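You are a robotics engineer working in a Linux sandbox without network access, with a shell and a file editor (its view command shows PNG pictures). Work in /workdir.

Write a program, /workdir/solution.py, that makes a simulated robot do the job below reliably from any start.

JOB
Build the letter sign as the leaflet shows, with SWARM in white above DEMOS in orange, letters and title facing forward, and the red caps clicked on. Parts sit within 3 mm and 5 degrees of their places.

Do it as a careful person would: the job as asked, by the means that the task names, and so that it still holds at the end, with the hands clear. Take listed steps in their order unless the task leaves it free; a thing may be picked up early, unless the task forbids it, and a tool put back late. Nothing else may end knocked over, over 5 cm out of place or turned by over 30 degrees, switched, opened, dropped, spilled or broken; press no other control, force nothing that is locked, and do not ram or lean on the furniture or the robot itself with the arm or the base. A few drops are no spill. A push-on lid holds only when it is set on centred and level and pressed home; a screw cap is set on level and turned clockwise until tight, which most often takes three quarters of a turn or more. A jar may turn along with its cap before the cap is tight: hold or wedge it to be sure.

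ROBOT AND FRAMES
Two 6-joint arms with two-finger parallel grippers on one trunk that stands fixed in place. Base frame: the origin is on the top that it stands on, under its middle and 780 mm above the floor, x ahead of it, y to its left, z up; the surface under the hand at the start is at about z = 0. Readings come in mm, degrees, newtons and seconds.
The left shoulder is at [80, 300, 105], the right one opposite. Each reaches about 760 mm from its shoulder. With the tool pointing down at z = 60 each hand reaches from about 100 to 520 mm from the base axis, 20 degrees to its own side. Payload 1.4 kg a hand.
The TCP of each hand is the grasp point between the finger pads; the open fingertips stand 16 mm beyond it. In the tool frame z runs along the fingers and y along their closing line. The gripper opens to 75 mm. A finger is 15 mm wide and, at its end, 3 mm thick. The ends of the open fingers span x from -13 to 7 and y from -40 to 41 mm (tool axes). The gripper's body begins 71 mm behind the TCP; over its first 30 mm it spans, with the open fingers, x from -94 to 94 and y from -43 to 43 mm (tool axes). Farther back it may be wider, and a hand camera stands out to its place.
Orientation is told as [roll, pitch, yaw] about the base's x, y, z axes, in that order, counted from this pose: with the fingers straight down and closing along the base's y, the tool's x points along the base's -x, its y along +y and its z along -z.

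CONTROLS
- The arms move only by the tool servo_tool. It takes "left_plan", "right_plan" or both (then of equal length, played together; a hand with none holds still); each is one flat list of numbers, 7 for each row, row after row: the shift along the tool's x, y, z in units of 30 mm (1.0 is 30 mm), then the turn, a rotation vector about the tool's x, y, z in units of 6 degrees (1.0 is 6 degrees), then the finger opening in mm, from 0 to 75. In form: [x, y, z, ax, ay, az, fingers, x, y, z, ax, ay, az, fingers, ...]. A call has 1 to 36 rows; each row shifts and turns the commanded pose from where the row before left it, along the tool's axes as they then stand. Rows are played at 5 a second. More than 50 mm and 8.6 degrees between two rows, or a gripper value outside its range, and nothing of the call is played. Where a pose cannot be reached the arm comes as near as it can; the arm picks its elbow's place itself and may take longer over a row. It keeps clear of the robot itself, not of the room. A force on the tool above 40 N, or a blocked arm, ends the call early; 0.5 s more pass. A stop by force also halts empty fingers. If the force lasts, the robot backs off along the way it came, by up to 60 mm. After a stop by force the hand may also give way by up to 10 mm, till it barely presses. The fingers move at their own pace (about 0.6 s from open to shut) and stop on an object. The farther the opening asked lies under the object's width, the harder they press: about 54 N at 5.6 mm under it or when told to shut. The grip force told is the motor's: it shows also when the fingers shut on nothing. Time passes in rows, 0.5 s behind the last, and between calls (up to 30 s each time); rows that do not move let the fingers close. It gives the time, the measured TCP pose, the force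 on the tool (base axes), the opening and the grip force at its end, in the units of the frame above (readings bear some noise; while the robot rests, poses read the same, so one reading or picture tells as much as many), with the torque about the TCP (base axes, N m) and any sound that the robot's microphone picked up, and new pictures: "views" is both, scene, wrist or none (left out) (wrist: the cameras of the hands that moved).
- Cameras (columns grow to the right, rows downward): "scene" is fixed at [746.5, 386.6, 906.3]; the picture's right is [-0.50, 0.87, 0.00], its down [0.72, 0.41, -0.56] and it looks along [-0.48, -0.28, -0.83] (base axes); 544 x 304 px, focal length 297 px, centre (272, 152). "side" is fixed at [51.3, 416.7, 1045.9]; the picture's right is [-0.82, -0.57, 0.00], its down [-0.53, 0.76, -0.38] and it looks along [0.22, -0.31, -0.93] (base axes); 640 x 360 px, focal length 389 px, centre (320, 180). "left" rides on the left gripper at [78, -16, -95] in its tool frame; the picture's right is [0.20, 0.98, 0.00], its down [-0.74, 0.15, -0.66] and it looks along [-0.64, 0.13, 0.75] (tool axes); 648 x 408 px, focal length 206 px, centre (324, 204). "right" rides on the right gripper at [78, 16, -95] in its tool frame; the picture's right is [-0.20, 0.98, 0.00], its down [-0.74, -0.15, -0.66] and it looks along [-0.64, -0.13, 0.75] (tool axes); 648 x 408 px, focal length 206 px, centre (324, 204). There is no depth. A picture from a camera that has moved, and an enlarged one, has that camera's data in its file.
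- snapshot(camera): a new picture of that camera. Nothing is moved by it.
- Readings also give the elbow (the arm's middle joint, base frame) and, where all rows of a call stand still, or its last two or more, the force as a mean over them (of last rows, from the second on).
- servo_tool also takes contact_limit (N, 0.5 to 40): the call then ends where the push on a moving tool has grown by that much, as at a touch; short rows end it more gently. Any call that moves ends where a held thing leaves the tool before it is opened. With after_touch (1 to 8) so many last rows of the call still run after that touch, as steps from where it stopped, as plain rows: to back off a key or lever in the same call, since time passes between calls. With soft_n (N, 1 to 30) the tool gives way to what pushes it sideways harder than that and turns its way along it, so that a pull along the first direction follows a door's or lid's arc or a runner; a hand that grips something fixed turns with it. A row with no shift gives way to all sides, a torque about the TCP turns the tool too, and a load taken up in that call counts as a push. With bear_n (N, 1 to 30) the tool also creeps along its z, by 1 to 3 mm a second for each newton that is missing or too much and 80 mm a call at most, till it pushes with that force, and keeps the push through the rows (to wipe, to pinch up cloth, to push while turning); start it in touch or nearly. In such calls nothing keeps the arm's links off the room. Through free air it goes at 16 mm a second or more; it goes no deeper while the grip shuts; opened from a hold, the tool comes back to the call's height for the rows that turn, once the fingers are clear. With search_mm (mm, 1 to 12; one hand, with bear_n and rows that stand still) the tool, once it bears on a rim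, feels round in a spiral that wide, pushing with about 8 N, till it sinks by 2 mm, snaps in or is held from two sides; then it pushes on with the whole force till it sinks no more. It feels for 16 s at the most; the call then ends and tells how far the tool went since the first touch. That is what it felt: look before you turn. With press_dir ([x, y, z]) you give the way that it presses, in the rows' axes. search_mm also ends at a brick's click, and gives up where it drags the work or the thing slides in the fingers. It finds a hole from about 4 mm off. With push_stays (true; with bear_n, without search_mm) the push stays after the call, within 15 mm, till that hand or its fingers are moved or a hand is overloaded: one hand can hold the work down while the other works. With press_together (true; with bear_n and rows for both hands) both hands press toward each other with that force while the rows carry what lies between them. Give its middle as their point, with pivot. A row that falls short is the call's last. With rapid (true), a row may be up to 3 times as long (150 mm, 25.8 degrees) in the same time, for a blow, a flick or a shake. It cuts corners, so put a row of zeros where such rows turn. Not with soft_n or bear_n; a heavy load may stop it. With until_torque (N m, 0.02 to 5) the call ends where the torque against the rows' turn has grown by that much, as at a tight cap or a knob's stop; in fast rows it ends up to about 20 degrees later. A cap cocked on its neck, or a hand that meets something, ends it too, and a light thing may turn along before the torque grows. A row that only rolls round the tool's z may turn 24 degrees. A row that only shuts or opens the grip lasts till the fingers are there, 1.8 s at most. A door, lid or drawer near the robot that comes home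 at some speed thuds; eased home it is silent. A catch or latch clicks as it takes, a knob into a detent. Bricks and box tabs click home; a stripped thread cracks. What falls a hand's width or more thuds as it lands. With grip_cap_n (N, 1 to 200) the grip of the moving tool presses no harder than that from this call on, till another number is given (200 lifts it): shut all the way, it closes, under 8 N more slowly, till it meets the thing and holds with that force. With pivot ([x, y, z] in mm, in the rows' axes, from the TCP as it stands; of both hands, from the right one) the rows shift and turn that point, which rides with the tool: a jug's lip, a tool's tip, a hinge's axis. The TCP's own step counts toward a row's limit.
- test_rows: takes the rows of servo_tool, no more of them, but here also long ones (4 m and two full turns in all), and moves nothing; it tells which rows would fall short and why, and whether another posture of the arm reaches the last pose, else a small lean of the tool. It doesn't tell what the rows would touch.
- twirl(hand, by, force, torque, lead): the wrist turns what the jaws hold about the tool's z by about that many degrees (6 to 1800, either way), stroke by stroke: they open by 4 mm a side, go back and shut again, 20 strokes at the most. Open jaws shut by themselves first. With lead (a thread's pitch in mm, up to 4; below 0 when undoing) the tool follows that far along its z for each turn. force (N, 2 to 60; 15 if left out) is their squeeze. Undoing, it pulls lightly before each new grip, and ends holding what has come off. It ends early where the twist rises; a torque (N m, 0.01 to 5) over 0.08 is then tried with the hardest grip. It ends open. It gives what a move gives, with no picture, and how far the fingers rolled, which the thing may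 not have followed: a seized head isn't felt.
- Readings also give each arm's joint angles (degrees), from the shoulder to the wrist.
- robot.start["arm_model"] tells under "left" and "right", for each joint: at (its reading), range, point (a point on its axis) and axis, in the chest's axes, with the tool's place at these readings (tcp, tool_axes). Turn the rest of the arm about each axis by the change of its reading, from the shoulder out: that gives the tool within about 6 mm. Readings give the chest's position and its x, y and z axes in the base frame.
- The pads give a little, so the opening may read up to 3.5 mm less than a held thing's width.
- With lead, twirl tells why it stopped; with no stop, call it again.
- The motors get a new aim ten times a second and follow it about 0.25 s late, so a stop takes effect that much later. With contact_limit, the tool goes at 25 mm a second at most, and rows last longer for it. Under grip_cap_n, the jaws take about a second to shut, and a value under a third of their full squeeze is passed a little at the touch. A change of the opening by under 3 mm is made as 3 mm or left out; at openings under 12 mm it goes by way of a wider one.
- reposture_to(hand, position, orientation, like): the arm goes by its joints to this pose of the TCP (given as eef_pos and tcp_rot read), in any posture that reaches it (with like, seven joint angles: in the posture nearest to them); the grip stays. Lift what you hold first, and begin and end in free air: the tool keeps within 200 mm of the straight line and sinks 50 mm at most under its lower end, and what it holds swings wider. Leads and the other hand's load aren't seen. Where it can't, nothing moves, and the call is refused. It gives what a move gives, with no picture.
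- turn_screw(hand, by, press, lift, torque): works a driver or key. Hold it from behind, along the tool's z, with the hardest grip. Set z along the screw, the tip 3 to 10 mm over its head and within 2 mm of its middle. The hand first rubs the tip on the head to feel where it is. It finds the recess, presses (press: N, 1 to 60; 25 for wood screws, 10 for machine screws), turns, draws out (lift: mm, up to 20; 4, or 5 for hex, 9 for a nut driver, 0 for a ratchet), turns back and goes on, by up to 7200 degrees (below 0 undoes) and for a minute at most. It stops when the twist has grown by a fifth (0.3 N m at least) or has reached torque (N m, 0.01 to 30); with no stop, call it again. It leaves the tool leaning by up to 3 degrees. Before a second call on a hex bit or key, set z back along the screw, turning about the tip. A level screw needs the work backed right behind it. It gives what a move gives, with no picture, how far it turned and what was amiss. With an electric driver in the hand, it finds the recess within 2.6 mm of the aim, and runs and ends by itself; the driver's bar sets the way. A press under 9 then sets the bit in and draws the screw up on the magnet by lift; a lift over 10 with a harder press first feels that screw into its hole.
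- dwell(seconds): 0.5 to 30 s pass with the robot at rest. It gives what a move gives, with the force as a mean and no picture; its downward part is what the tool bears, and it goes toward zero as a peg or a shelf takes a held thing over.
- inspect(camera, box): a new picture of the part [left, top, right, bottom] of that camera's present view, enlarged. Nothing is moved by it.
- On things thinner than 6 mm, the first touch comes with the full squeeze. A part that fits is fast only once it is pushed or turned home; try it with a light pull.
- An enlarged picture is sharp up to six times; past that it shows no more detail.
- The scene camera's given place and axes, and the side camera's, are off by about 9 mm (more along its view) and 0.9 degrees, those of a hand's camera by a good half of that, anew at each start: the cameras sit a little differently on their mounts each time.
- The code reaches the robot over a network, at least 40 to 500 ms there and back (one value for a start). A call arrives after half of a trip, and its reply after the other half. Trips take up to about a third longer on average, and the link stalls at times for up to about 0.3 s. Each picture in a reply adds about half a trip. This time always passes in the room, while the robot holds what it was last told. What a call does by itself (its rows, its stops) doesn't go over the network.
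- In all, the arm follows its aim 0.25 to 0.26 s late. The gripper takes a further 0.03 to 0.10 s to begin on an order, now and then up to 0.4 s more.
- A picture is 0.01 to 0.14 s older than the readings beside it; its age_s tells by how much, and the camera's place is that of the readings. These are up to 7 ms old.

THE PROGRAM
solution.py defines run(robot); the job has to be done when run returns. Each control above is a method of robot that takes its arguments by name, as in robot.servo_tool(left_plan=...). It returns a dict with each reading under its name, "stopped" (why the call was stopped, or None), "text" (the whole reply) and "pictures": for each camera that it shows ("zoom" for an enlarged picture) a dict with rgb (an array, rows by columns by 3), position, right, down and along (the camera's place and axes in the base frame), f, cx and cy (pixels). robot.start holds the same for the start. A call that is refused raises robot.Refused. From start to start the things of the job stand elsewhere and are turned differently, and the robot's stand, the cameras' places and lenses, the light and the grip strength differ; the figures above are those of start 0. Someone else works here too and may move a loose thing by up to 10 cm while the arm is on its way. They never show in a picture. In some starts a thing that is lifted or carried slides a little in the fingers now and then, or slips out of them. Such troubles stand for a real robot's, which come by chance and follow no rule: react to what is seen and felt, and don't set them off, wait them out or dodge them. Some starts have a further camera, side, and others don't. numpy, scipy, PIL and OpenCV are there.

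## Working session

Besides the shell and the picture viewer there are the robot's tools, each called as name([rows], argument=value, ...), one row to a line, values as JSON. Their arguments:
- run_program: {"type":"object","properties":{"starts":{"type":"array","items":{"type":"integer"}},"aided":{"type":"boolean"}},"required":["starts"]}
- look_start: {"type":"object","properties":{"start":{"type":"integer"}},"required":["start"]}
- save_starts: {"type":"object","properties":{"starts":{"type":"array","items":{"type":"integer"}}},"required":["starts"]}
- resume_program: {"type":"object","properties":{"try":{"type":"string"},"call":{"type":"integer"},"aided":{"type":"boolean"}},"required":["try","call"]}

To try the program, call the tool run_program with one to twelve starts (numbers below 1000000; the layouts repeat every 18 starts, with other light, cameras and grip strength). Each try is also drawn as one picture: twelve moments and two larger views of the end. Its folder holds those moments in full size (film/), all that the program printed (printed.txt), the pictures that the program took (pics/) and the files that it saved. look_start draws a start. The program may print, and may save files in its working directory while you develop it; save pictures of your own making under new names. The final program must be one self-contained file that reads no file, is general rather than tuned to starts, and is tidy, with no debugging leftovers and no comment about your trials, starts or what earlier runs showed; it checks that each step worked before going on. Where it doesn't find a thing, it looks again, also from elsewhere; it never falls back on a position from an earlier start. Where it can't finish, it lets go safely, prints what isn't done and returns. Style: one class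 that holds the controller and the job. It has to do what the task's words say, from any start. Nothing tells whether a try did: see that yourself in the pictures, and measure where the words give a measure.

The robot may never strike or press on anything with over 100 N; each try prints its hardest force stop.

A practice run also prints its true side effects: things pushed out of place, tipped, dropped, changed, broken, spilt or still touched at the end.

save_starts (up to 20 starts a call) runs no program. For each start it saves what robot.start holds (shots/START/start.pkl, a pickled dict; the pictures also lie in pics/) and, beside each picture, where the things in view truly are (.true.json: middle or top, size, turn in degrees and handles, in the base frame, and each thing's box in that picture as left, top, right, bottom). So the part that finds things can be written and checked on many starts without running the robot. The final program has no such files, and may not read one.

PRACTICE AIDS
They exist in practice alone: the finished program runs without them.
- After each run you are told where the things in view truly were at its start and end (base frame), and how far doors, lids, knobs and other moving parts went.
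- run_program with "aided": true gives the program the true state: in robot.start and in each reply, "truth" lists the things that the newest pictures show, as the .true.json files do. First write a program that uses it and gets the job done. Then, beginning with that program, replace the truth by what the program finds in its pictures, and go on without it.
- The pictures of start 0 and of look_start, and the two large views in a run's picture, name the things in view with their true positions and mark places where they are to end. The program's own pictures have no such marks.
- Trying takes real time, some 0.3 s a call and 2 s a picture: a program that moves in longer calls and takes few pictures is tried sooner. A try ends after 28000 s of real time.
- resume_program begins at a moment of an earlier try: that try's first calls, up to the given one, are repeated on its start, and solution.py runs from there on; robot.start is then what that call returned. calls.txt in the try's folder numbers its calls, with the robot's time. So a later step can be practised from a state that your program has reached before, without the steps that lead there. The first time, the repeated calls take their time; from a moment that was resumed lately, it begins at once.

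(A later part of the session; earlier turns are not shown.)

```bash
cd /workdir; cat src/p5_state.py; cat src/p7_motion.py
```

```text
# ---------------------------------------------------------------- the robot and its job

JOINT_OFFSETS = (0.5, 0.6, 0.6, 2.5, 1.2, 2.5)
DETOUR = 5
PARTS_HEIGHT, SIGN_HEIGHT = 125, 140
CERTAIN = np.zeros((6, 6))
WANDER = doubts(0.6, 0.17)
PICTURE_FLOOR = doubts(0.15, 0.2)
SIZE_DOUBT = 0.5


class SignBuilder:
    """Arms and parts are frames in one tree, and one Kalman filter holds the doubts about all of them."""

    def __init__(self, robot):
        self.robot, self.reply = robot, robot.start
        self.frames, self.doubt = [], np.zeros((0, 0))
        self.arms = [self.add_arm(side) for side in SIDES]
        self.busy, self.parts, self.board = self.arms[0], [], None
        self.site, self.half_width, self.floor = shift(290) @ turn(2, -90), 450, 0
        self.mishaps, self.lost, self.ignored, self.phantoms, self.leeway = [], [], [], [], 0
        self.seats, self.seat, self.troubled, self.snapped = sign_seats(), None, False, False

    # ------------------------------------------------------------ what is known

    def add_frame(self, parent, step, doubt, **facts):
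        """A frame's pose is its parent's, then its step as planned or read, then its error as estimated."""
        count = len(self.doubt)
        frame = Record(parent=parent, step=step, error=np.eye(4), slot=slice(count, count + 6), **facts)
        self.doubt = np.pad(self.doubt, (0, 6))
        self.doubt[frame.slot, frame.slot] = doubt
        self.frames.append(frame)
        return frame

    def add_arm(self, side):
        links = [self.add_frame(None, shift(*SHOULDER[side]), doubts(6, 0.5))]
        for axis, offset in zip(JOINT_AXES, JOINT_OFFSETS):
            links.append(self.add_frame(links[-1], None, doubts(0.3, 0.1 + offset * np.eye(3)[axis])))
        flange = self.add_frame(links[-1], LINKS[-1], doubts(1, 0.5))
        picture = self.reply["pictures"][side]
        lens = open_view(picture, opening=WIDE_OPEN, mount=inverse(read_tool(self.reply, side)) @ camera_pose(picture))
        mask_hand(lens)
        arm = Record(side=side, links=links[1:], flange=flange, tool=self.add_frame(flange, np.eye(4), WANDER),
                     joints=np.zeros(6), links_at=read_joints(self.reply, side),
                     command=None, aim=None, bias=np.zeros(6), lead=np.zeros(3),
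                     opening=WIDE_OPEN, holds=None, width=0, lens=lens, gains=1, vantages=vantages(side))
        self.set_joints(arm, arm.links_at)
        return arm

    def set_joints(self, arm, joints):
        """Takes a reading in. What was seen of the tool's wander fades with the way that the arm went."""
        for link, before, axis, angle in zip(arm.links, (np.eye(4), *LINKS), JOINT_AXES, joints):
            link.step = before @ turn(axis, angle)
        gone = np.linalg.norm(joints - arm.joints)
        kept, slot = np.exp(-gone / 30 - 0.1 * min(gone, 1)), arm.tool.slot
        arm.joints, arm.tool.error = joints, from_twist(to_twist(arm.tool.error) * kept)
        self.doubt[slot] *= kept
        self.doubt[:, slot] *= kept
        self.doubt[slot, slot] += (1 - kept ** 2) * WANDER

    def note(self, reply):
        """Takes a reply in. A link stays where it is while its motor turns within the play."""
        self.reply = reply
        for arm in self.arms:
            motors = read_joints(reply, arm.side)
            arm.links_at = arm.links_at.clip(motors - PLAY, motors + PLAY)
            self.set_joints(arm, arm.links_at)

    def pose(self, frame):
        local = frame.step @ frame.error
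        return local if frame.parent is None else self.pose(frame.parent) @ local

    def lever(self, frame):
        """How the errors of all frames turn into a twist of this one."""
        lever, below = np.zeros((6, len(self.doubt))), np.eye(4)
        while frame is not None:
            lever[:, frame.slot] = adjoint(inverse(below))
            below, frame = frame.step @ frame.error @ below, frame.parent
        return lever

    def correct(self, change):
        for frame in self.frames:
            frame.error = frame.error @ from_twist(change[frame.slot])

    def settle(self, part, parent, pose, doubt):
        """Lets a part ride on another frame from now on, at this pose in the room."""
        part.parent, part.error = parent, np.eye(4)
        part.step = pose if parent is None else inverse(self.pose(parent)) @ pose
        self.doubt[part.slot] = self.doubt[:, part.slot] = 0
        self.doubt[part.slot, part.slot] = doubt

    def bodies(self, without=()):
        return [(part.kind.shape, self.pose(part)) for part in self.parts if part not in without]

    def measure(self, view, part, slack=CERTAIN, wander=CERTAIN):
        """Fits one part to a view; None if the view shows too little of it.
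        slack: how far the part may have shifted; wander: doubt about the tool that holds for this view alone."""
        tool, pose = view.arm.tool, self.pose(part)
        seen = sight(view, part.kind.shape, pose, self.bodies([part, self.board]))
        if seen is None:
            return None
        onto = adjoint(inverse(pose) @ self.pose(tool))
        depth = np.r_[carry(inverse(pose), view.pose[:3, 3]) * SIZE_DOUBT / part.kind.shape.radius, 0, 0, 0]
        lever = self.lever(part) - onto @ self.lever(tool)
        floor = PICTURE_FLOOR + np.outer(depth, depth) + onto @ wander @ onto.T
        found = fit([seen], pose, lever @ self.doubt @ lever.T + floor + slack)
        soften = np.linalg.inv(np.eye(6) + found.information @ floor)
        return Record(lever=lever, twist=found.twist, support=found.support[0].mean(),
                      information=soften @ found.information, pull=soften @ found.pull)

    def fuse(self, measures):
        """Learns from the measures that agree with each other."""
        if not measures:
            return
        levers, informations = (np.array([getattr(m, name) for m in measures]) for name in ("lever", "information"))
        twists, pulls = np.array([m.twist for m in measures]), np.array([m.pull for m in measures])
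        weights = trust = ramp(np.array([m.support for m in measures]), 0.25, 0.5)
        for patience in (400, 100, 30, 15, 15):
            information = np.vstack(levers).T @ np.vstack(informations * weights[:, None, None] @ levers)
            doubt = np.linalg.solve(np.eye(len(self.doubt)) + self.doubt @ information, self.doubt)
            change = doubt @ np.vstack(levers).T @ (pulls * weights[:, None]).ravel()
            left = twists - levers @ change
            weights = trust / (1 + np.einsum("mi,mij,mj->m", left, informations, left) / patience) ** 2
        self.correct(change)
        self.doubt = (doubt + doubt.T) / 2

    def study(self, view, parts, restless=()):
        """Learns from one view, and tells how well it bears out each part that it shows.
        restless: parts that may have moved, each with a guess at the move and the doubt about that guess."""
        self.revisit(view)
        measures, moves = {part: measure for part in parts if (measure := self.measure(view, part))}, {}
        to_beat = {part: measure.support + (0.15 if part.kind is BASE else 0.06) for part, measure in measures.items()}
        for part, guess, slack in restless:
            before, part.error = part.error, part.error @ guess
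            moved = part in measures and self.measure(view, part, slack)
            if moved and moved.support > to_beat[part]:
                measures[part], to_beat[part], moves[part] = moved, moved.support, (part.error, slack)
            part.error = before
        for part, (error, slack) in moves.items():
            part.error = error
            self.doubt[part.slot, part.slot] += slack
        self.fuse(list(measures.values()))
        self.revisit(view)
        return {part: measure.support for part, measure in measures.items()}

    def calibrate(self, views, rounds):
        """Learns from many views at once. Each round starts from the last one's poses, but doubts them anew."""
        start = self.doubt.copy()
        for _ in range(rounds):
            self.doubt, measures = 0.85 * self.doubt + 0.15 * start, []
            for view in views:
                self.revisit(view)
                for part in self.parts:
                    measures.append(self.measure(view, part, wander=WANDER))
                    if measures[-1]:
                        measures[-1].lever[:, view.arm.tool.slot] = 0
            self.doubt = start.copy()
            self.fuse([m for m in measures if m])

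    def revisit(self, view):
        """Sets the arm's frames back to the moment of a view."""
        self.set_joints(view.arm, view.joints)
        view.pose = self.pose(view.arm.tool) @ view.mount

    def align_views(self, views):
        """Calibrates the arms roughly, so that the blue and the wood lie in the same places in all views."""
        prior, total = np.linalg.inv(self.doubt), np.zeros(len(self.doubt))
        for blur in (3, 3, 2, 2, 1.2, 1.2, 0.8, 0.8):
            levers, information, pull = [], prior.copy(), -prior @ total
            for view in views:
                self.revisit(view)
                levers.append(adjoint(self.pose(view.arm.tool)) @ self.lever(view.arm.tool))
            levers = np.vstack(levers)
            for colour, height in (("blue", BOARD_TOP + 11), ("wood", BOARD_TOP)):
                points = ground_grid(7) + [0, 0, height]
                values, weights, slopes = [], [], []
                for view in views:
                    value, weight = ground_map(view, points, colour)
                    shown = cv2.GaussianBlur((weight > 0).astype("f4"), None, blur)
                    value = cv2.GaussianBlur(value * (weight > 0), None, blur) / (shown + 1e-6)
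                    rays = points - view.pose[:3, 3]
                    slope = np.dstack([*np.gradient(value, 7), 0 * value])
                    slope[..., 2] = -(slope * rays).sum(2) / rays[..., 2]
                    values.append(value.ravel())
                    weights.append((weight * ramp(shown, 0.7, 0.95)).ravel())
                    slopes.append(np.dstack([slope, np.cross(points, slope)]).reshape(-1, 6))
                values, weights, slopes = np.array(values), np.array(weights), np.array(slopes)
                gaps = values - (values * weights).sum(0) / (weights.sum(0) + 1e-6)
                weights = weights / (1 + (gaps / 0.25) ** 2)
                gaps = values - (values * weights).sum(0) / (weights.sum(0) + 1e-6)
                weighted = slopes * weights[..., None]
                shared = np.hstack(weighted) / np.sqrt(weights.sum(0) + 1e-6)[:, None]
                own = block_diag(*np.swapaxes(weighted, 1, 2) @ slopes)
                information += levers.T @ (own - shared.T @ shared) @ levers
                pull += levers.T @ np.einsum("vgi,vg->vi", weighted, gaps).ravel()
            change = np.linalg.solve(information, pull)
            self.correct(change)
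            total += change
        self.doubt = np.linalg.inv(information)
        for view in views:
            self.revisit(view)


    # ------------------------------------------------------------ room to move in

    def tools_at(self, arm, joints):
        """Where the tool truly is at these readings."""
        pose = self.pose(arm.links[0].parent)
        for i, (link, before, axis) in enumerate(zip(arm.links, (np.eye(4), *LINKS), JOINT_AXES)):
            pose = pose @ before @ turn(axis, joints[..., i]) @ link.error
        return pose @ (arm.flange.step @ arm.flange.error @ arm.tool.error)

    def joints_for(self, arm, tools, rounds=4):
        """The readings at which the tool truly has these poses; NaN where they are out of reach."""
        joints = backward(arm.side, tools)
        for _ in range(rounds):
            joints = backward(arm.side, forward(arm.side, joints) @ inverse(self.tools_at(arm, joints)) @ tools)
        return joints

    def part_boxes(self, without=()):
        return [(pose @ place, half) for shape, pose in self.bodies([self.board, *without]) for place, half in shape.boxes]

    def obstacles(self, arm, without=(), ground=True):
        """The boxes that a hand keeps clear of. The other arm counts as parked."""
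        behind = self.site @ shift(0, BOARD.shape.size[1] / 2 + 10) @ turn(0, 60)
        boxes = [(behind @ shift(0, 250, -100), (900, 250, 100)), (shift(0, 0, 500), (68, 48, 500))]
        for sign, each in zip((1, -1), self.arms):
            foot = shift(*self.pose(each.links[0].parent)[:2, 3])
            boxes += [(self.site @ shift(sign * (self.half_width + 100)), (100, 900, 900)), (foot, (40, 105, 4)), (foot, (44, 44, 140))]
        other = self.arms[arm is self.arms[0]]
        frames = joint_frames(other.side, parked(other.side))
        boxes += [(frames[-1] @ shift(0, 0, -110), (95, 62, 127)), (frames[2] @ shift(122, 0, 30), (160, 45, 65))]
        if ground:
            boxes += [(shift(z=-100), (2000, 2000, 100)), (self.site @ shift(z=3), BOARD.shape.size / 2)]
        return boxes + self.part_boxes([arm.holds, *without, *self.ignored])

    def cloud(self, arm):
        """Points on a hand and on what it holds, in the tool's frame."""
        if not arm.holds:
            return skin_at(arm.opening)
        points = arm.holds.kind.shape.points
        return np.vstack([skin_at(arm.width), carry(arm.holds.step @ arm.holds.error, points[::len(points) // 160 + 1])])

    def way_out(self, arm, tool, away, least=0):
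        """How far the hand has to go from this pose, in this direction, to be in the clear."""
        distances = np.arange(least, least + 100, 4.0)
        tools = np.array([shift(*away * distance) @ tool for distance in distances])
        room = clearances(carry(tools, self.cloud(arm)), self.obstacles(arm)).min(1).clip(None, 13)
        joints = self.joints_for(arm, tools)
        guard = body_gap(joints)
        reached = np.logical_and.accumulate((joint_room(joints) > 1.5) & (guard >= min(guard[0], 3)))
        return distances[np.argmax(np.where(reached, room, -np.inf))]

    # ------------------------------------------------------------ moving

    def servo(self, arm, rows, **options):
        self.note(self.robot.servo_tool(**{arm.side + "_plan": np.ravel(rows).tolist()}, **options))
        self.snapped |= any(sound in str(self.reply.get("heard")) for sound in ("snap", "click"))
        stopped = self.reply["stopped"]
        if stopped or options:
            self.rejoin(arm, arm.joints)
        if arm.holds and self.reply[arm.side + "_opening"] < arm.width - 6:
            part, arm.holds = arm.holds, None
            self.lose(part)
            raise RuntimeError(f"the {part.kind.name} slipped out of the fingers")
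        if stopped and not options:
            raise RuntimeError(stopped)

    def play(self, arm, way):
        """Commands these postures, one a row."""
        rows, way = [], np.clip(way, LOWEST + 0.3, HIGHEST - 0.3)
        for pose in shift(*arm.lead) @ forward(arm.side, way):
            for step in between(arm.aim, pose, int(row_share(arm.aim, pose, 48, 8.3)) + 1):
                twist, arm.aim = to_twist(inverse(arm.aim) @ step), step
                rows.append([*twist[:3] / 30, *twist[3:] / DEGREE / 6, arm.opening])
        arm.command = way[-1]
        for first in range(0, len(rows), 36):
            self.servo(arm, rows[first:first + 36])

    def rejoin(self, arm, joints):
        """Goes to a posture by its absolute pose, after which the command is known exactly."""
        tool = forward(arm.side, joints)
        self.note(self.robot.reposture_to(
            hand=arm.side, position=tool[:3, 3].tolist(), like=list(self.reply[arm.side + "_joint angles"]),
            orientation=Rotation.from_matrix((tool @ DOWN)[:3, :3]).as_euler("xyz", degrees=True).tolist()))
        arm.command, arm.aim, arm.lead = joints, tool, np.zeros(3)

    def force(self, arm):
        return np.linalg.norm(self.reply[arm.side + "_force"])

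    def yielding(self, arm, newtons, point=(0, 0, 0)):
        """How far the joints give way to an upward force at a point of the tool."""
        force = self.pose(arm.tool)[2, :3] * newtons
        return tool_jacobian(arm.side, arm.joints).T @ np.r_[force, np.cross(point, force)] / STIFFNESS

    def sag(self, arm):
        """How much the command has to be ahead for the weight of a held part."""
        if not arm.holds:
            return np.zeros(6)
        return self.yielding(arm, arm.holds.kind.weight, carry(arm.holds.step @ arm.holds.error, arm.holds.kind.shape.middle))

    def follow(self, arm, way, directions):
        """Goes along these postures, with each joint's command ahead by its dead band.
        What the arm still lacks at the end, in free air, goes into the next commands."""
        self.play(arm, way + self.sag(arm) + arm.bias + directions * dead_band(way[-1]))
        surplus = (way[-1] - arm.joints) * (abs(np.atleast_2d(directions)[-1]) > 0.9)
        lack = (forward(arm.side, way[-1]) - forward(arm.side, arm.joints))[:3, 3]
        if self.force(arm) < 4.5 and abs(surplus).max() < 2.5:
            arm.bias = (arm.bias + 0.07 * surplus.clip(-0.6, 0.6)).clip(-0.4, 0.4)
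            arm.lead = (arm.lead + 0.15 * lack + 0.4 * (lack - lack.clip(-1.8, 1.8)) * [1, 1, lack[2] > 0]).clip(-10, 10)

    def glide(self, arm, tool, step=7):
        """Goes straight to a pose."""
        start = self.pose(arm.tool)
        way = self.joints_for(arm, between(start, tool, int(row_share(start, tool, step, step / 4)) + 1))
        if not joint_room(way).min() > 0:
            raise RuntimeError("the pose is out of reach")
        move = way[-1] - arm.joints
        self.follow(arm, way[[*range(len(way)), -1]], np.sign(move) * ramp(abs(move), 0.02, 0.12))

    def arch(self, arm, goal):
        """A way to a posture that keeps clear of everything, and high where it can."""
        ends, cloud, boxes = np.array([arm.joints, goal]), self.cloud(arm), self.obstacles(arm)
        share = np.linspace(0, 1, 50)[:, None]
        blend = np.hstack([(1 - share) ** 3, 3 * share * (1 - share) ** 2, 3 * share ** 2 * (1 - share), share ** 3])
        lifts = sorted(itertools.product((0, 10, 22, 40), repeat=2), key=sum)
        best = Record(lack=np.inf)
        for i in range(300):
            if i < len(lifts):
                bends = ends - np.outer(lifts[i], [0, 1, 0, 0, 0, 0])
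            else:
                bends = best.bends + CHANCE.normal(size=(2, 6)) * CHANCE.choice([0, 0, 0.4, 1.5], (2, 6)) * [10, 8, 12, 12, 10, 40]
            bends = bends.clip(LOWEST + 2, HIGHEST - 2)
            way = blend @ np.array([ends[0], *bends, ends[1]])
            clouds = carry(self.tools_at(arm, way), cloud)
            gone = np.r_[0, np.cumsum(np.linalg.norm(np.diff(clouds, axis=0), axis=2).max(1))]
            gaps, height, lack = clearances(clouds, boxes).min(1), clouds[..., 2].min(1), 0
            for room, wanted, weight in ((gaps, 24, 1), (body_gap(way), 12, 1), (height, 70, 0.1), (height - self.floor, 24, 0.5)):
                asked = np.minimum(room[0] + 0.2 * gone, room[-1] + 0.2 * (gone[-1] - gone)).clip(None, wanted + 2) - 2
                lack += weight * np.linalg.norm((asked - room).clip(0), 6)
            if lack < best.lack:
                best = Record(lack=lack, bends=bends, way=way, clear=gaps.min() > min(gaps[0], gaps[-1], 10) - 3 - self.leeway)
            if best.clear and best.lack <= i / 12:
                break
        if not best.clear:
            raise RuntimeError("no clear way was found")
        return best.way

    def travel(self, arm, goal):
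        """Goes to a posture through free air. The other arm is parked first."""
        self.note(self.reply)
        if arm is not self.busy:
            self.travel(self.busy, parked(self.busy.side))
        if arm is not self.busy or np.linalg.norm(arm.lead) > 3:
            self.busy = arm
            self.rejoin(arm, arm.joints + self.sag(arm))
        way = self.arch(arm, goal)
        tools = forward(arm.side, way)
        speed = (30, 7) if arm.holds else (42, 7.8)
        rows = np.r_[0, np.cumsum([row_share(*pair, *speed) + 1e-6 for pair in zip(tools, tools[1:])])]
        steps = np.cumsum([0.3, 0.7, *[1] * max(0, int(rows[-1]) - 1), 0.7, 0.3, 0])
        way = np.array([np.interp(steps / steps[-1] * rows[-1], rows, angles) for angles in way.T]).T
        directions = np.tanh(np.diff(way[:-1], axis=0, prepend=[arm.joints]) / 0.05)
        self.follow(arm, way, directions[[*range(len(directions)), -1]])
        arm.links_at = read_joints(self.reply, arm.side) - PLAY * directions[-1]
        self.note(self.reply)
        shortfall = row_share(forward(arm.side, arm.joints), tools[-1], 8, 2.5)
        if shortfall > 1:
            self.rejoin(arm, arm.joints)
        if shortfall > 2:
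            raise RuntimeError("the arm fell short of its goal")

    def relax(self, arm):
        """Commands the posture that the arm has, so that it presses on nothing."""
        self.play(arm, [arm.joints + self.sag(arm) + arm.bias])

    def set_fingers(self, arm, opening):
        """Opens or shuts the fingers with the arm slack, and tells their opening."""
        self.relax(arm)
        arm.opening = min(opening, WIDE_OPEN)
        self.play(arm, [arm.command] * 2)
        return self.reply[arm.side + "_opening"]

    def withdraw(self, arm, least=0):
        """Lifts what the hand holds, or draws the empty fingers back."""
        tool = self.pose(arm.tool)
        away = UP if arm.holds else -tool[:3, 2]
        distance = self.way_out(arm, tool, away, least)
        if distance:
            self.glide(arm, shift(*away * distance) @ tool, 10)
```

```bash
cd /workdir; cat src/p6_find.py
```

```text
    # ------------------------------------------------------------ finding the parts

    def ground(self, places):
        """The height of the board or the table at these places."""
        if self.board is None:
            return np.full(np.shape(places)[:-1], BOARD_TOP)
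        local = carry(inverse(self.pose(self.board)), np.asarray(places)[..., :2] @ np.eye(2, 3))
        return BOARD_TOP * (abs(local[..., :2]) < BOARD.shape.size[:2] / 2).all(-1)

    def on_edge(self, kind, pose):
        """Whether a part may lean on the board's edge: it reaches over the board, but its middle hardly does."""
        corners = carry(pose, kind.shape.corners + 3 * np.sign(kind.shape.corners - kind.shape.middle))
        support = carry(pose, kind.shape.middle)[:2] + circle(max(8, kind.shape.radius / 4))
        return kind not in (RAIL, BOARD) and self.ground(corners).max() > self.ground(support).min()

    def resting_doubt(self, kind, pose, across):
        reach = kind.shape.radius
        askew = max(rest[2, :3] @ pose[2, :3] for rest in kind.rests) < 0.99 and kind is not CAP
        height, tilt = (3, 250 / reach) if askew or self.on_edge(kind, pose) else (0.7, 40 / reach)
        return spread(pose, across, height, tilt, across * 60 / max(reach, 25))

    def sliding_doubt(self, part, across):
        reach = max(part.kind.shape.radius, 25)
        return spread(self.pose(part), across, 0.2, 10 / reach, across * 60 / reach)

    def lay_down(self, part, pose, across):
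        """Takes a part as lying loose here: exactly flat if it nearly is, away from the board's edge."""
        kind, doubt = part.kind, self.resting_doubt(part.kind, pose, across)
        middle = carry(pose, kind.shape.middle)
        for rest in kind.rests[:3]:
            level = pose @ inverse(rest)
            if tilt_of(level) < 3 and level[2, 3] < BOARD_TOP + 5 and not self.on_edge(kind, pose):
                pose = shift(*middle[:2], 0 if kind is BOARD else self.ground(middle)) @ turn(2, yaw_of(level)) @ rest
                doubt = spread(pose, across, 0.1, 4 / kind.shape.radius, across * 60 / max(kind.shape.radius, 25))
                break
        self.settle(part, None, pose, doubt)

    def crowded(self, points, margin=0):
        """Which points lie in a known part."""
        return clearances(points.reshape(-1, 1, 3), self.part_boxes()).min(1, initial=FAR).reshape(points.shape[:-1]) < margin

    def plausible(self, kind, pose):
        """Whether a part at this pose lies in free room before the leaflet, and not where a false find did."""
        middle = carry(pose, kind.shape.middle)
        behind = self.board and self.board.sure and carry(inverse(self.site), middle)[1] > BOARD.shape.size[1] / 2 + 5
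        false = any(other is kind and np.linalg.norm(place - middle) < 12 for other, place in self.phantoms)
        return not behind and not false and self.crowded(carry(pose, kind.shape.core[:50])).mean() < 0.13

    def candidates(self, kind, tiles, rests, count):
        """The likeliest poses of a kind of part, from a coarse search. tiles: (place, its views)."""
        step = min(15, np.degrees(6 / np.linalg.norm(kind.shape.size[:2] / 2)))
        poses = np.concatenate([turn(2, np.arange(0, 360 / (1 if i else len(kind.alike)), step)) @ rest
                                for i, rest in enumerate(kind.rests[:rests])])
        found, kept = [], []
        for place, views in tiles:
            there = shift(*place, 0 if kind is BOARD else self.ground(place)) @ poses
            scores = sum(worth * votes(view, kind, there) for view, worth in views)
            scores /= sum(worth for _, worth in views) + 0.3
            found += [(scores[i].max(), shift(*TILE_PLACES[scores[i].argmax()]) @ there[i])
                      for i in np.argsort(-scores.max(1))[:3]]
        for _, pose in sorted(found, key=lambda entry: -entry[0]):
            marks = carry(pose @ np.array(kind.alike), kind.shape.middle + np.diag(kind.shape.size) / 2)
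            if all(abs(marks - other).max((1, 2)).min() > 12 for other, _ in kept) and self.plausible(kind, pose):
                kept.append((marks[0], pose))
            if len(kept) == count:
                break
        return [pose for _, pose in kept]

    def seek(self, views, wanted, places, rests, least):
        """Finds what it can of the wanted parts, which are of one colour, in the tiles at these places."""
        big, others, tiles = wanted[0].shape.radius > 100, self.bodies([self.board]), []
        probes = places[:, None] @ np.eye(2, 3) + lattice([-10, 0, 10], [-10, 0, 10], [12, 20, 36])
        coloured = mean_map(views, probes, wanted[0].colour) * ~self.crowded(probes, 3)
        for place in places[(coloured.max(1) > 0.5) | (wanted[0] is BOARD)]:
            tiles.append((place, best_views(views, np.r_[place, 25] + lattice(*[[-20, 20]] * 3), 7 if big else 4)))
        tiles = [tile for tile in tiles if tile[1]]
        finds = [self.appraise(views, kind, pose, others)
                 for kind in {kind.name: kind for kind in wanted}.values()
                 for pose in self.candidates(kind, tiles, rests, 3 + 2 * wanted.count(kind) + 2 * rests)]
        return self.adopt(finds, wanted, least)

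    def carve(self, views, colour, cells):
        """Those of the cells that have this colour in most of the views that show them."""
        others, count, coloured = self.bodies([self.board]), 0.7, 0
        for view in views:
            rgb = sample(view.image, pixels(view, carry(inverse(view.pose), cells)))
            shown = in_sight(view, cells, others)
            count, coloured = count + shown, coloured + shown * likeness(rgb, colour) * (1 - likeness(rgb, "wood"))
        return cells[coloured / count > 0.5]

    def tumble(self, views, kind, middle):
        """Fits of a part that lies any way round, with its middle near this place."""
        others = self.bodies([self.board])
        views = best_views(views, middle + lattice(*[[-0.4, 0, 0.4]] * 3) * kind.shape.radius, 5, others)
        poses = np.tile(shift(*middle), (5000, 1, 1))
        poses[:, :3, :3], poses[:, 2, 3] = Rotation.random(5000, CHANCE).as_matrix(), CHANCE.normal(middle[2], 4, 5000)
        if not views:
            return []
        for keep in (60, 30, 14):
            scores = np.vstack([sum(worth * votes(view, kind, batch @ shift(*-kind.shape.middle)) for view, worth in views)
                                for batch in np.array_split(poses, 8)])
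            leaders = [shift(*TILE_PLACES[scores[i].argmax()]) @ poses[i] for i in np.argsort(-scores.max(1))[:keep]]
            poses = np.array([pose @ from_twist(twist) for pose in leaders
                              for twist in CHANCE.normal(size=(20, 6)) * [2, 2, 2, 0.1, 0.1, 0.1]])
        return [judge([view for view, _ in views], kind, pose @ shift(*-kind.shape.middle), doubts(2.5, 5), others)
                for pose in leaders]

    def rummage(self, views, kind, places):
        """Seeks a part that may lie on other parts or lean on them, where its colour fills some room."""
        cells = places[:, None] @ np.eye(2, 3) + lattice(*[[-11, -4, 4, 11]] * 2, np.arange(8, 140, 7))
        cells = cells[mean_map(views, cells, kind.colour) > 0.25]
        cells, radius = cells[~self.crowded(cells, 2)], kind.shape.radius
        for _ in range(3):
            if not len(cells) or not len(cells := self.carve(views, kind.colour, cells)):
                break
            peak = cells[cKDTree(cells).query_ball_point(cells, radius * 0.6, return_length=True).argmax()]
            near = np.linalg.norm(cells - peak, axis=1) < radius
            views = views + self.sweep(cells[near], 3)
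            lump, cells = self.carve(views, kind.colour, cells[near]), cells[~near]
            if len(lump) > radius / 4 and (found := self.adopt(self.tumble(views, kind, lump.mean(0)), [kind], 0.25)):
                return found
        return []

    def add_part(self, kind, pose, fresh):
        """sure: its pose can be relied on; fresh: not confirmed yet; strikes: how often it could not be picked up."""
        self.parts.append(self.add_frame(None, pose, 0, kind=kind, sure=not fresh, fresh=fresh, strikes=0))
        return self.parts[-1]

    def adopt(self, finds, wanted, least):
        """Takes the best of these finds as the wanted parts, still to be confirmed."""
        wanted, found = list(wanted), []
        for find in sorted(finds, key=lambda find: -find.score):
            if find.score > least and find.kind in wanted and self.plausible(find.kind, find.pose):
                wanted.remove(find.kind)
                found.append(self.add_part(find.kind, find.pose, fresh=True))
                self.lay_down(found[-1], find.pose, 2)
        return found

    def appraise(self, views, kind, pose, others):
        """Judges a candidate. One on the board's edge may tilt to suit the pictures, so it counts for less."""
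        chosen = [view for view, _ in best_views(views, carry(pose, kind.shape.core[:30]), 5, others)]
        find = judge(chosen, kind, pose, self.resting_doubt(kind, pose, 3), others)
        find.score -= 0.04 * self.on_edge(kind, find.pose)
        return find

    def identify(self, part, views, least):
        """Settles which of the parts that look alike this is and which way round it lies, or drops it."""
        others, pose = self.bodies([part, self.board]), self.pose(part)
        views = [view for view, _ in best_views(views, carry(pose, part.kind.shape.core[:30]), 6, others)]
        kinds = [kind for kind in LETTERS if kind.colour == part.kind.colour] if part.kind in LETTERS else [part.kind]
        poses = pose @ part.kind.twins
        if part.kind is CAP:
            poses = self.cap_poses(pose)
        best = max((judge(views, kind, twin, self.resting_doubt(kind, twin, 1.5), others)
                    for kind in kinds for twin in poses if kind is CAP or twin[2, 2] > -0.7), key=lambda find: find.merit)
        suspect = part.strikes >= 3 or (part.fresh and part.kind is TITLE)
        if best.merit > 40 or (best.score > least and not suspect):
            part.kind, part.sure, part.fresh = best.kind, True, False
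            self.lay_down(part, best.pose, 1)
            return
        if part.fresh or suspect:
            self.phantoms.append((part.kind, carry(pose, part.kind.shape.middle)))
        self.lose(part)

    def cap_poses(self, pose):
        """All the ways that a cap can rest at about this place."""
        middle = carry(pose, CAP.shape.middle)
        there = shift(*middle[:2], self.ground(middle))
        return [pose, there, there @ CAP.rests[2], *(there @ turn(2, np.arange(0, 360, 30)) @ CAP.rests[1])]

    def missing(self, colour):
        wanted = [kind for kind in KIT if kind.colour == colour]
        for part in self.parts:
            if part.kind in wanted:
                wanted.remove(part.kind)
        return wanted

    def tiles(self, margin, step=TILE):
        """Places on the board and up to this margin beside it or in front of it."""
        places = lattice(np.arange(110, 560, step), np.arange(-700, 900, step))
        across, back, _ = carry(inverse(self.site), places @ np.eye(2, 3)).T
        length, depth, _ = BOARD.shape.size / 2
        return places[(abs(across) < length + margin) & (back < depth) & (back > -depth - 4 * margin)]

    def survey(self):
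        """Looks the table over, calibrates the arms and finds the parts."""
        views, self.parts, self.board, self.floor = [], [], None, PARTS_HEIGHT
        for arm in self.arms:
            arm.gains = 1
            if arm.command is None:
                self.rejoin(arm, arm.joints - [0, 22, 0, 0, 0, 0])
        for arm, inward in zip(self.arms, (-1, 1)):
            for joints in ([12, -8, 0, -14, 15, 0], [35, 0, -8, -12, 0, -40]):
                self.travel(arm, np.array(joints) * [inward, 1, 1, 1, inward, inward])
                views.append(self.look(arm))
        grid = ground_grid(10) + [0, 0, 15]
        self.site[1, 3] = np.average(grid[..., 1], weights=mean_map(views, grid, "blue") ** 2 + 1e-6)
        self.half_width = 590
        points = np.pad(self.tiles(25, 50), ((0, 0), (0, 1)), constant_values=25) + [25, 0, 0]
        for arm in self.arms[::-1]:
            views += self.tour([arm], points, None, 7, 0.25)
            own = [view for view in views if view.arm is arm]
            arm.lens.mount, arm.gains = find_mount(own), white_balance(own)
            for view in own:
                view.mount, view.image = arm.lens.mount, view.image * arm.gains
                mask_hand(view)
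        self.find_large_parts(views)
        self.find_small_parts(views)
        self.floor = 0
        self.confirm([part for part in self.parts if not part.sure])
        self.lost = [(kind, None) for colour in COLOURS for kind in self.missing(colour)] + self.lost

    def find_large_parts(self, views):
        self.align_views(views)
        places = lattice(np.arange(120, 510, TILE), np.arange(-450, 660, TILE))
        rails = self.seek(views, [RAIL] * 2, places, 1, 0.2)
        if not rails:
            raise RuntimeError("the rails are not in sight")
        doubt = self.doubt.copy()
        self.calibrate(views, 1)
        self.doubt = doubt
        for view in views:
            self.revisit(view)
        middle = np.mean([self.pose(rail)[:2, 3] for rail in rails], 0)
        self.board, = self.seek(views, [BOARD], places[(abs(places - middle + [85, 0]) < [50, 80]).all(1)], 1, 0.1)
        self.seats[0].part, = self.seek(views, [BASE], places[(abs(places - middle + [140, 0]) < [150, 170]).all(1)], 1, 0.1)
        self.refine(views, 1)
        for part in (*rails, self.seats[0].part):
            self.identify(part, views, 0.1)
        self.refine(views, 1)
        self.board.sure, pose = True, self.pose(self.board)
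        self.site = pose @ HALF_TURNS[int(pose[0, 1] < 0)]

    def find_small_parts(self, views):
        """The plain title is easily mistaken, so it is sought last, when all the ways it can lie compete."""
        for rests, least, margin in ((1, 0.42, 0), (1, 0.32, 25), (3, 0.25, 25)):
            for colour in ("orange", "red", "white", "grey"):
                if wanted := [kind for kind in self.missing(colour) if kind is not TITLE or rests > 1]:
                    self.seek(views, wanted, self.tiles(margin), rests, least)
        self.calibrate(views, 1)

    def refine(self, views, rounds):
        self.calibrate(views, rounds)
        for view in views:
            self.study(view, self.parts)

    def close_ups(self, parts):
        """Takes up to three enlarged pictures of each of these parts."""
        poses = np.array([self.pose(part) for part in parts])
        middles = np.array([carry(pose, part.kind.shape.middle) for part, pose in zip(parts, poses)])
        faces = np.array([pose[:3, part.kind.face] for part, pose in zip(parts, poses)])
        albums = [[] for _ in parts]
        for view in self.tour(self.arms, middles, faces, len(parts) + 2, 0.75):
            self.study(view, self.parts)
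            for part, album, gain in zip(parts, albums, view.gains):
                if gain > 0.04 and len(album) < 3:
                    album.append(self.look(view.arm, carry(self.pose(part), part.kind.shape.corners)))
                    self.study(album[-1], self.parts)
        return albums

    def confirm(self, parts):
        for part, album in zip(parts, self.close_ups(parts)):
            self.identify(part, album, 0.3)

    def sweep(self, places, count):
        """Views of these points, or of these places on the table, from above all that may stand there."""
        points, views = np.pad(places[::len(places) // 100 + 1], ((0, 0), (0, 3 - places.shape[1])), constant_values=25), []
        self.floor = SIGN_HEIGHT
        for view in self.tour(self.arms, points, None, count, 0.25):
            self.study(view, self.parts)
            views.append(view)
        self.floor = 0
        return views

    def find_sign(self):
        """Finds the base anew, with all that is on it."""
        base, group = self.seats[0].part, [seat.part for seat in self.seats if seat.part]
        before, places = self.pose(base), self.tiles(80)
        places = places[np.linalg.norm(places - before[:2, 3], axis=1) < 140]
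        self.parts = [part for part in self.parts if part not in group]
        try:
            views = self.sweep(places, 6)
            found = self.seek(views, [BASE], places, 1, 0.12)
        finally:
            self.parts = [part for part in self.parts if part.kind is not BASE] + group
        if not found:
            raise RuntimeError("the sign is not in sight")
        self.lay_down(base, max(self.pose(found[0]) @ BASE.twins, key=lambda pose: pose[:3, 0] @ before[:3, 0]), 3)
        for view in views * 2:
            self.study(view, self.parts)
        base.sure = True

    def search(self, kind, near=None):
        """Looks for a missing part, first round the place where it was lost, then all over the table."""
        views, count_before = [], self.missing(kind.colour).count(kind)
        for reach, count, margin in ((140, 4, 60), (280, 5, 60), (None, 12, 25), (None, 12, 80))[2 * (near is None):]:
            places = self.tiles(margin)
            if reach:
                places = places[np.linalg.norm(places - near[:2], axis=1) < reach]
            if not len(places):
                continue
            views += self.sweep(places, count)
            for rests, least in ((1, 0.4), (5, 0.25), (None, None))[kind is TITLE:3 - (kind is RAIL)]:
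                found = self.seek(views, self.missing(kind.colour), places, rests, least) if rests else self.rummage(views, kind, places)
                if found:
                    lost = list(self.lost)
                    self.confirm(found)
                    self.lost = lost
                if self.missing(kind.colour).count(kind) < count_before:
                    return
        self.phantoms = []
        raise RuntimeError(f"no {kind.name} is in sight")

    def loose(self, kind=None):
        return [part for part in self.parts if part.parent is None and (part.kind is kind if kind else part.kind not in (BOARD, BASE))]

    def mistrust(self, part):
        part.sure, part.strikes = False, part.strikes + 1

    def lose(self, part):
        self.lost.append((part.kind, self.pose(part)[:3, 3]))
        self.parts.remove(part)

    # ------------------------------------------------------------ looking

    def look(self, arm, points=None):
        """A view from a hand's camera; with points, an enlarged one that holds them."""
        self.note(self.reply)
        whole = np.array(arm.lens.mask.shape[::-1])
        corner, size = 0 * whole, whole
        if points is not None:
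            local = carry(inverse(self.pose(arm.tool) @ arm.lens.mount), points)
            spots = pixels(arm.lens, local)
            share = max((np.ptp(spots, axis=0) / whole).max() * 1.25, arm.lens.focus / local[:, 2].mean() / 3.2)
            size = whole * np.clip(share, 0.2, 1)
            corner = ((spots.min(0) + spots.max(0) - size) / 2).clip(0, whole - size)
        picture = self.robot.inspect(camera=arm.side, box=[int(edge) for edge in (*corner, *corner + size)])["pictures"]["zoom"]
        view = open_view(picture, arm=arm, joints=arm.joints, mount=arm.lens.mount, opening=self.reply[arm.side + "_opening"])
        view.image *= arm.gains
        mask_hand(view)
        self.revisit(view)
        return view

    def tour(self, arms, points, faces, count, fade):
        """Yields views that show these points well and from ever new sides. fade: how far one view meets a point's need."""
        arms = [arm for arm in arms if not arm.holds]
        need, each = np.ones((len(points), 6)), np.arange(len(points))
        cameras = {arm: self.tools_at(arm, arm.vantages) @ arm.lens.mount for arm in arms}
        worths = {arm: view_worth(arm.lens, cameras[arm], points, faces) for arm in arms}
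        for _ in range(count):
            self.note(self.reply)
            offers = []
            for arm, (worth, sides) in worths.items():
                ease = np.exp(-abs(arm.vantages - arm.joints).max(1) / 300) * (1 if arm is self.busy else 0.6)
                for _ in range(4):
                    best = np.argsort(-(worth * need[each, sides]).sum(1) * ease)[:40]
                    hands = carry(self.tools_at(arm, arm.vantages[best]), skin_at(WIDE_OPEN))
                    room = np.minimum(clearances(hands, self.obstacles(arm)).min(1), hands[..., 2].min(1) - self.floor)
                    worth[best] *= room[:, None] > 25
                    rays = unit(cameras[arm][best, None, :3, 3] - points)[:, :, None] * np.arange(40, 130, 20)[:, None]
                    open_lines = clearances((points[:, None] + rays).reshape(-1, 5, 3), self.part_boxes()).min(1, initial=FAR) > 3
                    worth[best] *= open_lines.reshape(len(best), -1)
                    gains = worth[best] * need[each, sides[best]]
                    offers += [(gain.sum() * ease[i], arm, i, gain) for i, gain in zip(best, gains)]
            _, arm, chosen, gains = max(offers, key=lambda offer: offer[0])
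            if gains.max() < 0.08:
                return
            worth, sides = (table[chosen, :, None] for table in worths[arm])
            need *= (1 - fade * worth) * (1 - 0.75 * worth * np.cos((np.arange(6) - sides) * np.pi / 3).clip(0) ** 2)
            worth[:] = 0
            arm.opening = WIDE_OPEN
            self.travel(arm, arm.vantages[chosen])
            view = self.look(arm)
            view.gains = gains
            yield view
```

```bash
cd /workdir; cat src/p8_plan.py
```

```text
    # ------------------------------------------------------------ choosing grasps

    def goal(self, seat):
        """A seat's pose in the room. A rail on the risers follows their pins."""
        pose = (self.pose(seat.on.part) if seat.on.part else self.goal(seat.on)) @ seat.pose
        if seat.pins and all(pin.part for pin in seat.pins):
            left, right = (carry(inverse(pose) @ self.pose(pin.part), [0, 0, 95]) for pin in seat.pins)
            pose = pose @ shift(*(left + right)[:2] / 2) @ turn(2, (right - left)[1] / (2 * PIN_X) / DEGREE)
        return pose

    def grasp_costs(self, arm, part, poses, grasps, seat=None):
        """The cost of each grasp on a part at each of these poses; infinite where the hand can't be there."""
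        tools = poses[:, None] @ grasps.poses
        lean = 180 - tilt_of(tools)
        steepest = 62 if seat is None else 19 if seat.kind is CAP else 32
        costs = np.where(lean < steepest, grasps.costs + 3 * (lean / steepest) ** 2, np.inf)
        at = np.nonzero(lean < steepest)
        joints = self.joints_for(arm, np.array([tools[at], shift(z=seat.depth + 14 if seat else 20) @ tools[at], tools[at] @ shift(z=-30)]), 1)
        room = np.minimum(joint_room(joints), body_gap(joints) * 0.7 + 0.5).min(0)
        costs[at] += np.where(room > 2.5 - self.leeway / 3, 3 * ramp(room, 12, 2.5) ** 2, np.inf)
        boxes, left = self.obstacles(arm, [part]), np.argwhere(np.isfinite(costs))
        for first in range(0, len(left), 2000):
            at = tuple(left[first:first + 2000].T)
            skins = skin_at(grasps.widths[at[1]] + 2 * (RELEASE_GAP if seat else FINGER_GAP))
            gaps = clearances(carry(tools[at], skins), boxes)
            costs[at] += np.where(gaps.min(1) > 1 - self.leeway, ((9 - gaps).clip(0) ** 2).sum(1) / 16, np.inf)
        for culprit, tool in self.mishaps:
            if culprit is arm:
                costs += 4 * (np.linalg.norm(tools[..., :3, 3] - tool[:3, 3], axis=-1) < 40) * ramp(
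                    (tools[..., :3, :3] * tool[:3, :3]).sum((-1, -2)), 2.6, 3)
        return costs

    def free_spots(self, part):
        """Open, level places to put a part down: some that both arms reach, and some for each arm alone."""
        spots = self.tiles(30, 15) @ np.eye(2, 3)
        spots[:, 2] = self.ground(spots)
        rim = spots[:, None] + circle(min(2 * part.kind.shape.radius, 110) + 12) @ np.eye(2, 3)
        spots = spots[np.ptp(self.ground(rim), axis=1) == 0]
        discs = spots[:, None] + np.vstack([circle(size)[::2] for size in (30, 70, 120, 170)]) @ np.eye(2, 3) + 10 * UP
        gaps = clearances(discs.reshape(-1, 1, 3), self.obstacles(self.busy, [part], False)).min(1).reshape(len(spots), -1)
        merit = gaps.clip(0).mean(1) - 100 * (gaps[:, :24].min(1) < 5)
        reach = np.array([np.linalg.norm((spots - SHOULDER[side])[:, :2], axis=1) for side in SIDES])
        chosen = []
        for strain in [(reach.max(0) - 380).clip(0)] * 4 + list((abs(reach - 330) - 50).clip(0)):
            chosen.append(spots[np.argmax(merit - strain / 8)])
            merit -= 100 * (np.linalg.norm(spots - chosen[-1], axis=1) < 50)
        return chosen

    def stages(self, part):
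        """Poses in which a part can be put down on the way, and slightly tilted ones from which it drops into these."""
        kind, upright = part.kind, tilt_of(self.pose(part)) < 30
        rests = [kind.rests[0]]
        if not upright:
            rests.append(max(kind.rests, key=lambda rest: rest[2, :3] @ self.pose(part)[2, :3]))
        if rests[-1][2, 2] < -0.5:
            rests.append(kind.rests[1])
        level = np.array([shift(*spot) @ yaw @ rest for spot in self.free_spots(part) for rest in rests
                          for yaw in turn(2, np.arange(0, 360, 15 if upright else 30))])
        points = kind.shape.points[::len(kind.shape.points) // 100 + 1]
        level = level[clearances(carry(level, points), self.obstacles(self.busy, [part], False)).min(1) > 10]
        poses = level @ turn(0, [0] if upright else [0, -12, 12])[:, None]
        lowest = carry(poses, kind.shape.points)[..., 2].min(-1)
        poses[..., 2, 3] += lowest[0] - lowest
        return poses

    def places(self, part, detours):
        """Where a part may be let go, with the cost still to come from there, and each arm's least cost of each grasp.
        A part whose turn has not come may only be put down."""
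        kind, places = part.kind, []
        seat = next(seat for seat in self.seats if seat.kind is kind and not seat.part)
        for (height, tilt, cost), alike in itertools.product(seat.releases, kind.alike):
            local = shift(z=height) @ turn(0, tilt) @ alike
            places.append(Record(seat=seat, local=local, pose=self.goal(seat) @ local, cost=cost))
        poses, ahead = np.array([place.pose for place in places]), np.array([[place.cost] for place in places])
        onward = np.array([(self.grasp_costs(arm, part, poses, kind.grasps, seat) + ahead).min(0) for arm in self.arms])
        roundabout = np.full_like(onward, np.inf)
        if seat is not self.seat:
            places, onward = [], onward.clip(None, 20)
        poses = self.stages(part) if detours else np.zeros(0)
        if poses.size:
            costs = np.array([self.grasp_costs(arm, part, poses.reshape(-1, 4, 4), kind.grasps) for arm in self.arms])
            costs = costs.reshape(2, *poses.shape[:2], -1)
            for _ in range(3):
                ahead = DETOUR + (costs[:, 0] + onward[:, None]).min((0, 2)) + (np.arange(len(poses)) > 0)[:, None]
                roundabout = (costs + ahead[..., None]).min((1, 2))
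                onward = np.minimum(onward, roundabout)
            places += [Record(seat=None, pose=poses[at], rest=poses[0, at[1]], cost=min(cost, 100))
                       for at, cost in np.ndenumerate(ahead)]
        return places, onward if seat is self.seat else roundabout

    def choose_grasp(self, parts):
        """The one of these parts, the arm and the grasp that lead to the part's seat at the least cost."""
        offers = []
        for detours in (False, True):
            for part in parts:
                kind, onward = part.kind, self.places(part, detours)[1]
                for arm, ahead in zip(self.arms, onward):
                    costs = self.grasp_costs(arm, part, self.pose(part) @ kind.alike, kind.grasps) + ahead
                    alike, grasp = np.unravel_index(costs.argmin(), costs.shape)
                    offers.append(Record(cost=costs.min(), part=part, arm=arm, width=kind.grasps.widths[grasp],
                                         alike=kind.alike[alike], pose=kind.alike[alike] @ kind.grasps.poses[grasp]))
            best = min(offers, key=lambda offer: offer.cost)
            if best.cost < DETOUR + 3:
                break
        return best

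    def hindrances(self, parts, cost):
        """The loose parts that make it much harder to bring one of these parts to its seat."""
        spots = np.array([self.goal(self.seat), *map(self.pose, parts)])[:, :3, 3]
        near = [part for part in self.loose() if part not in parts
                and np.linalg.norm(spots - self.pose(part)[:3, 3], axis=1).min() < 140 + part.kind.shape.radius]
        self.ignored, found = near, []
        least = self.choose_grasp(parts).cost
        for part in near if least < cost - DETOUR else ():
            self.ignored = [other for other in near if other is not part]
            if self.choose_grasp(parts).cost > least + 2.5:
                found.append(part)
        self.ignored = []
        return found

    def next_grasp(self):
        """The grasp on a part for the present seat, or on one that has to make way for it."""
        parts = self.loose(self.seat.kind)
        grasp = self.choose_grasp(parts)
        if grasp.cost > 9 and (hindrances := self.hindrances(parts, grasp.cost)):
            clearing = self.choose_grasp(hindrances)
            grasp = clearing if np.isfinite(clearing.cost) else grasp
        return grasp

    def choose_drag(self, part):
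        """A straight way, for shut fingertips that bear on a part, to where it can be gripped."""
        pose, core, offers = self.pose(part), part.kind.shape.core, [Record(cost=np.inf)]
        points = carry(pose, core)
        for way, length in itertools.product(circle(2) @ np.eye(2, 3), (45, 90, 140)):
            slid = np.array([shift(*way * gone) @ pose for gone in np.linspace(10, length, 6)])
            if clearances(carry(slid, core[:60]), self.obstacles(self.busy, [part])).min() < 0:
                continue
            lead = points[np.argsort(points @ (way + 3 * UP))[-8:]]
            tips = np.r_[lead.mean(0)[:2], lead[:, 2].max() - 2] + np.outer(np.linspace(-5, length - 5, 6), way)
            ahead = min(self.grasp_costs(arm, part, slid[-1:], part.kind.grasps).min() for arm in self.arms)
            for arm in self.arms if np.isfinite(ahead) else ():
                poses = np.array([shift(*tip) @ turn(2, np.arctan2(*(tip - SHOULDER[arm.side])[1::-1]) / DEGREE) for tip in tips])
                costs = self.grasp_costs(arm, part, poses, TOUCHES).max(0) + ahead + length / 50 + tips[0, 2] / 5
                offers.append(Record(cost=costs.min(), arm=arm, tools=poses @ TOUCHES.poses[costs.argmin()], pose=slid[-1]))
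        return min(offers, key=lambda offer: offer.cost)

    def has_slid(self, part):
        """Whether a held part has slid too far for its camera, which sees it edge-on, to place it by."""
        corners = part.kind.shape.corners
        return part.kind not in (RAIL, RISER) and np.linalg.norm(carry(part.error, corners) - corners, axis=1).max() > 6

    def last_places(self, arm):
        """Where the held part came from, and places to let go with the fingers straight down, however it lies in them."""
        tools = np.array([shift(*spot) @ yaw @ DOWN for spot in self.free_spots(arm.holds) for yaw in turn(2, np.arange(0, 360, 30))])
        tools[:, 2, 3] += self.cloud(arm)[:, 2].max() + 3
        return [Record(seat=None, pose=pose, rest=pose, cost=150 if pose is arm.holds.origin else 200)
                for pose in [arm.holds.origin, *tools @ arm.holds.step @ arm.holds.error]]

    def choose_place(self, arm):
        """Where the hand best lets go of what it holds."""
        grasp = Record(poses=inverse(arm.holds.step @ arm.holds.error)[None], widths=np.array([arm.width]), costs=np.zeros(1))
        offers = [(np.inf, None)]
        for detours in (False, True):
            places = self.places(arm.holds, detours)[0] + (self.last_places(arm) if detours else [])
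            for group in ([place for place in places if place.seat], [place for place in places if not place.seat]):
                if group and not (group[0].seat and self.has_slid(arm.holds)):
                    costs = self.grasp_costs(arm, arm.holds, np.array([place.pose for place in group]), grasp, group[0].seat)
                    offers += [(cost + place.cost, place) for cost, place in zip(costs[:, 0], group)]
            cost, place = min(offers, key=lambda offer: offer[0])
            if cost < DETOUR + 3:
                break
        if place is None:
            raise RuntimeError(f"there is no place to put the {arm.holds.kind.name}")
        return place
```

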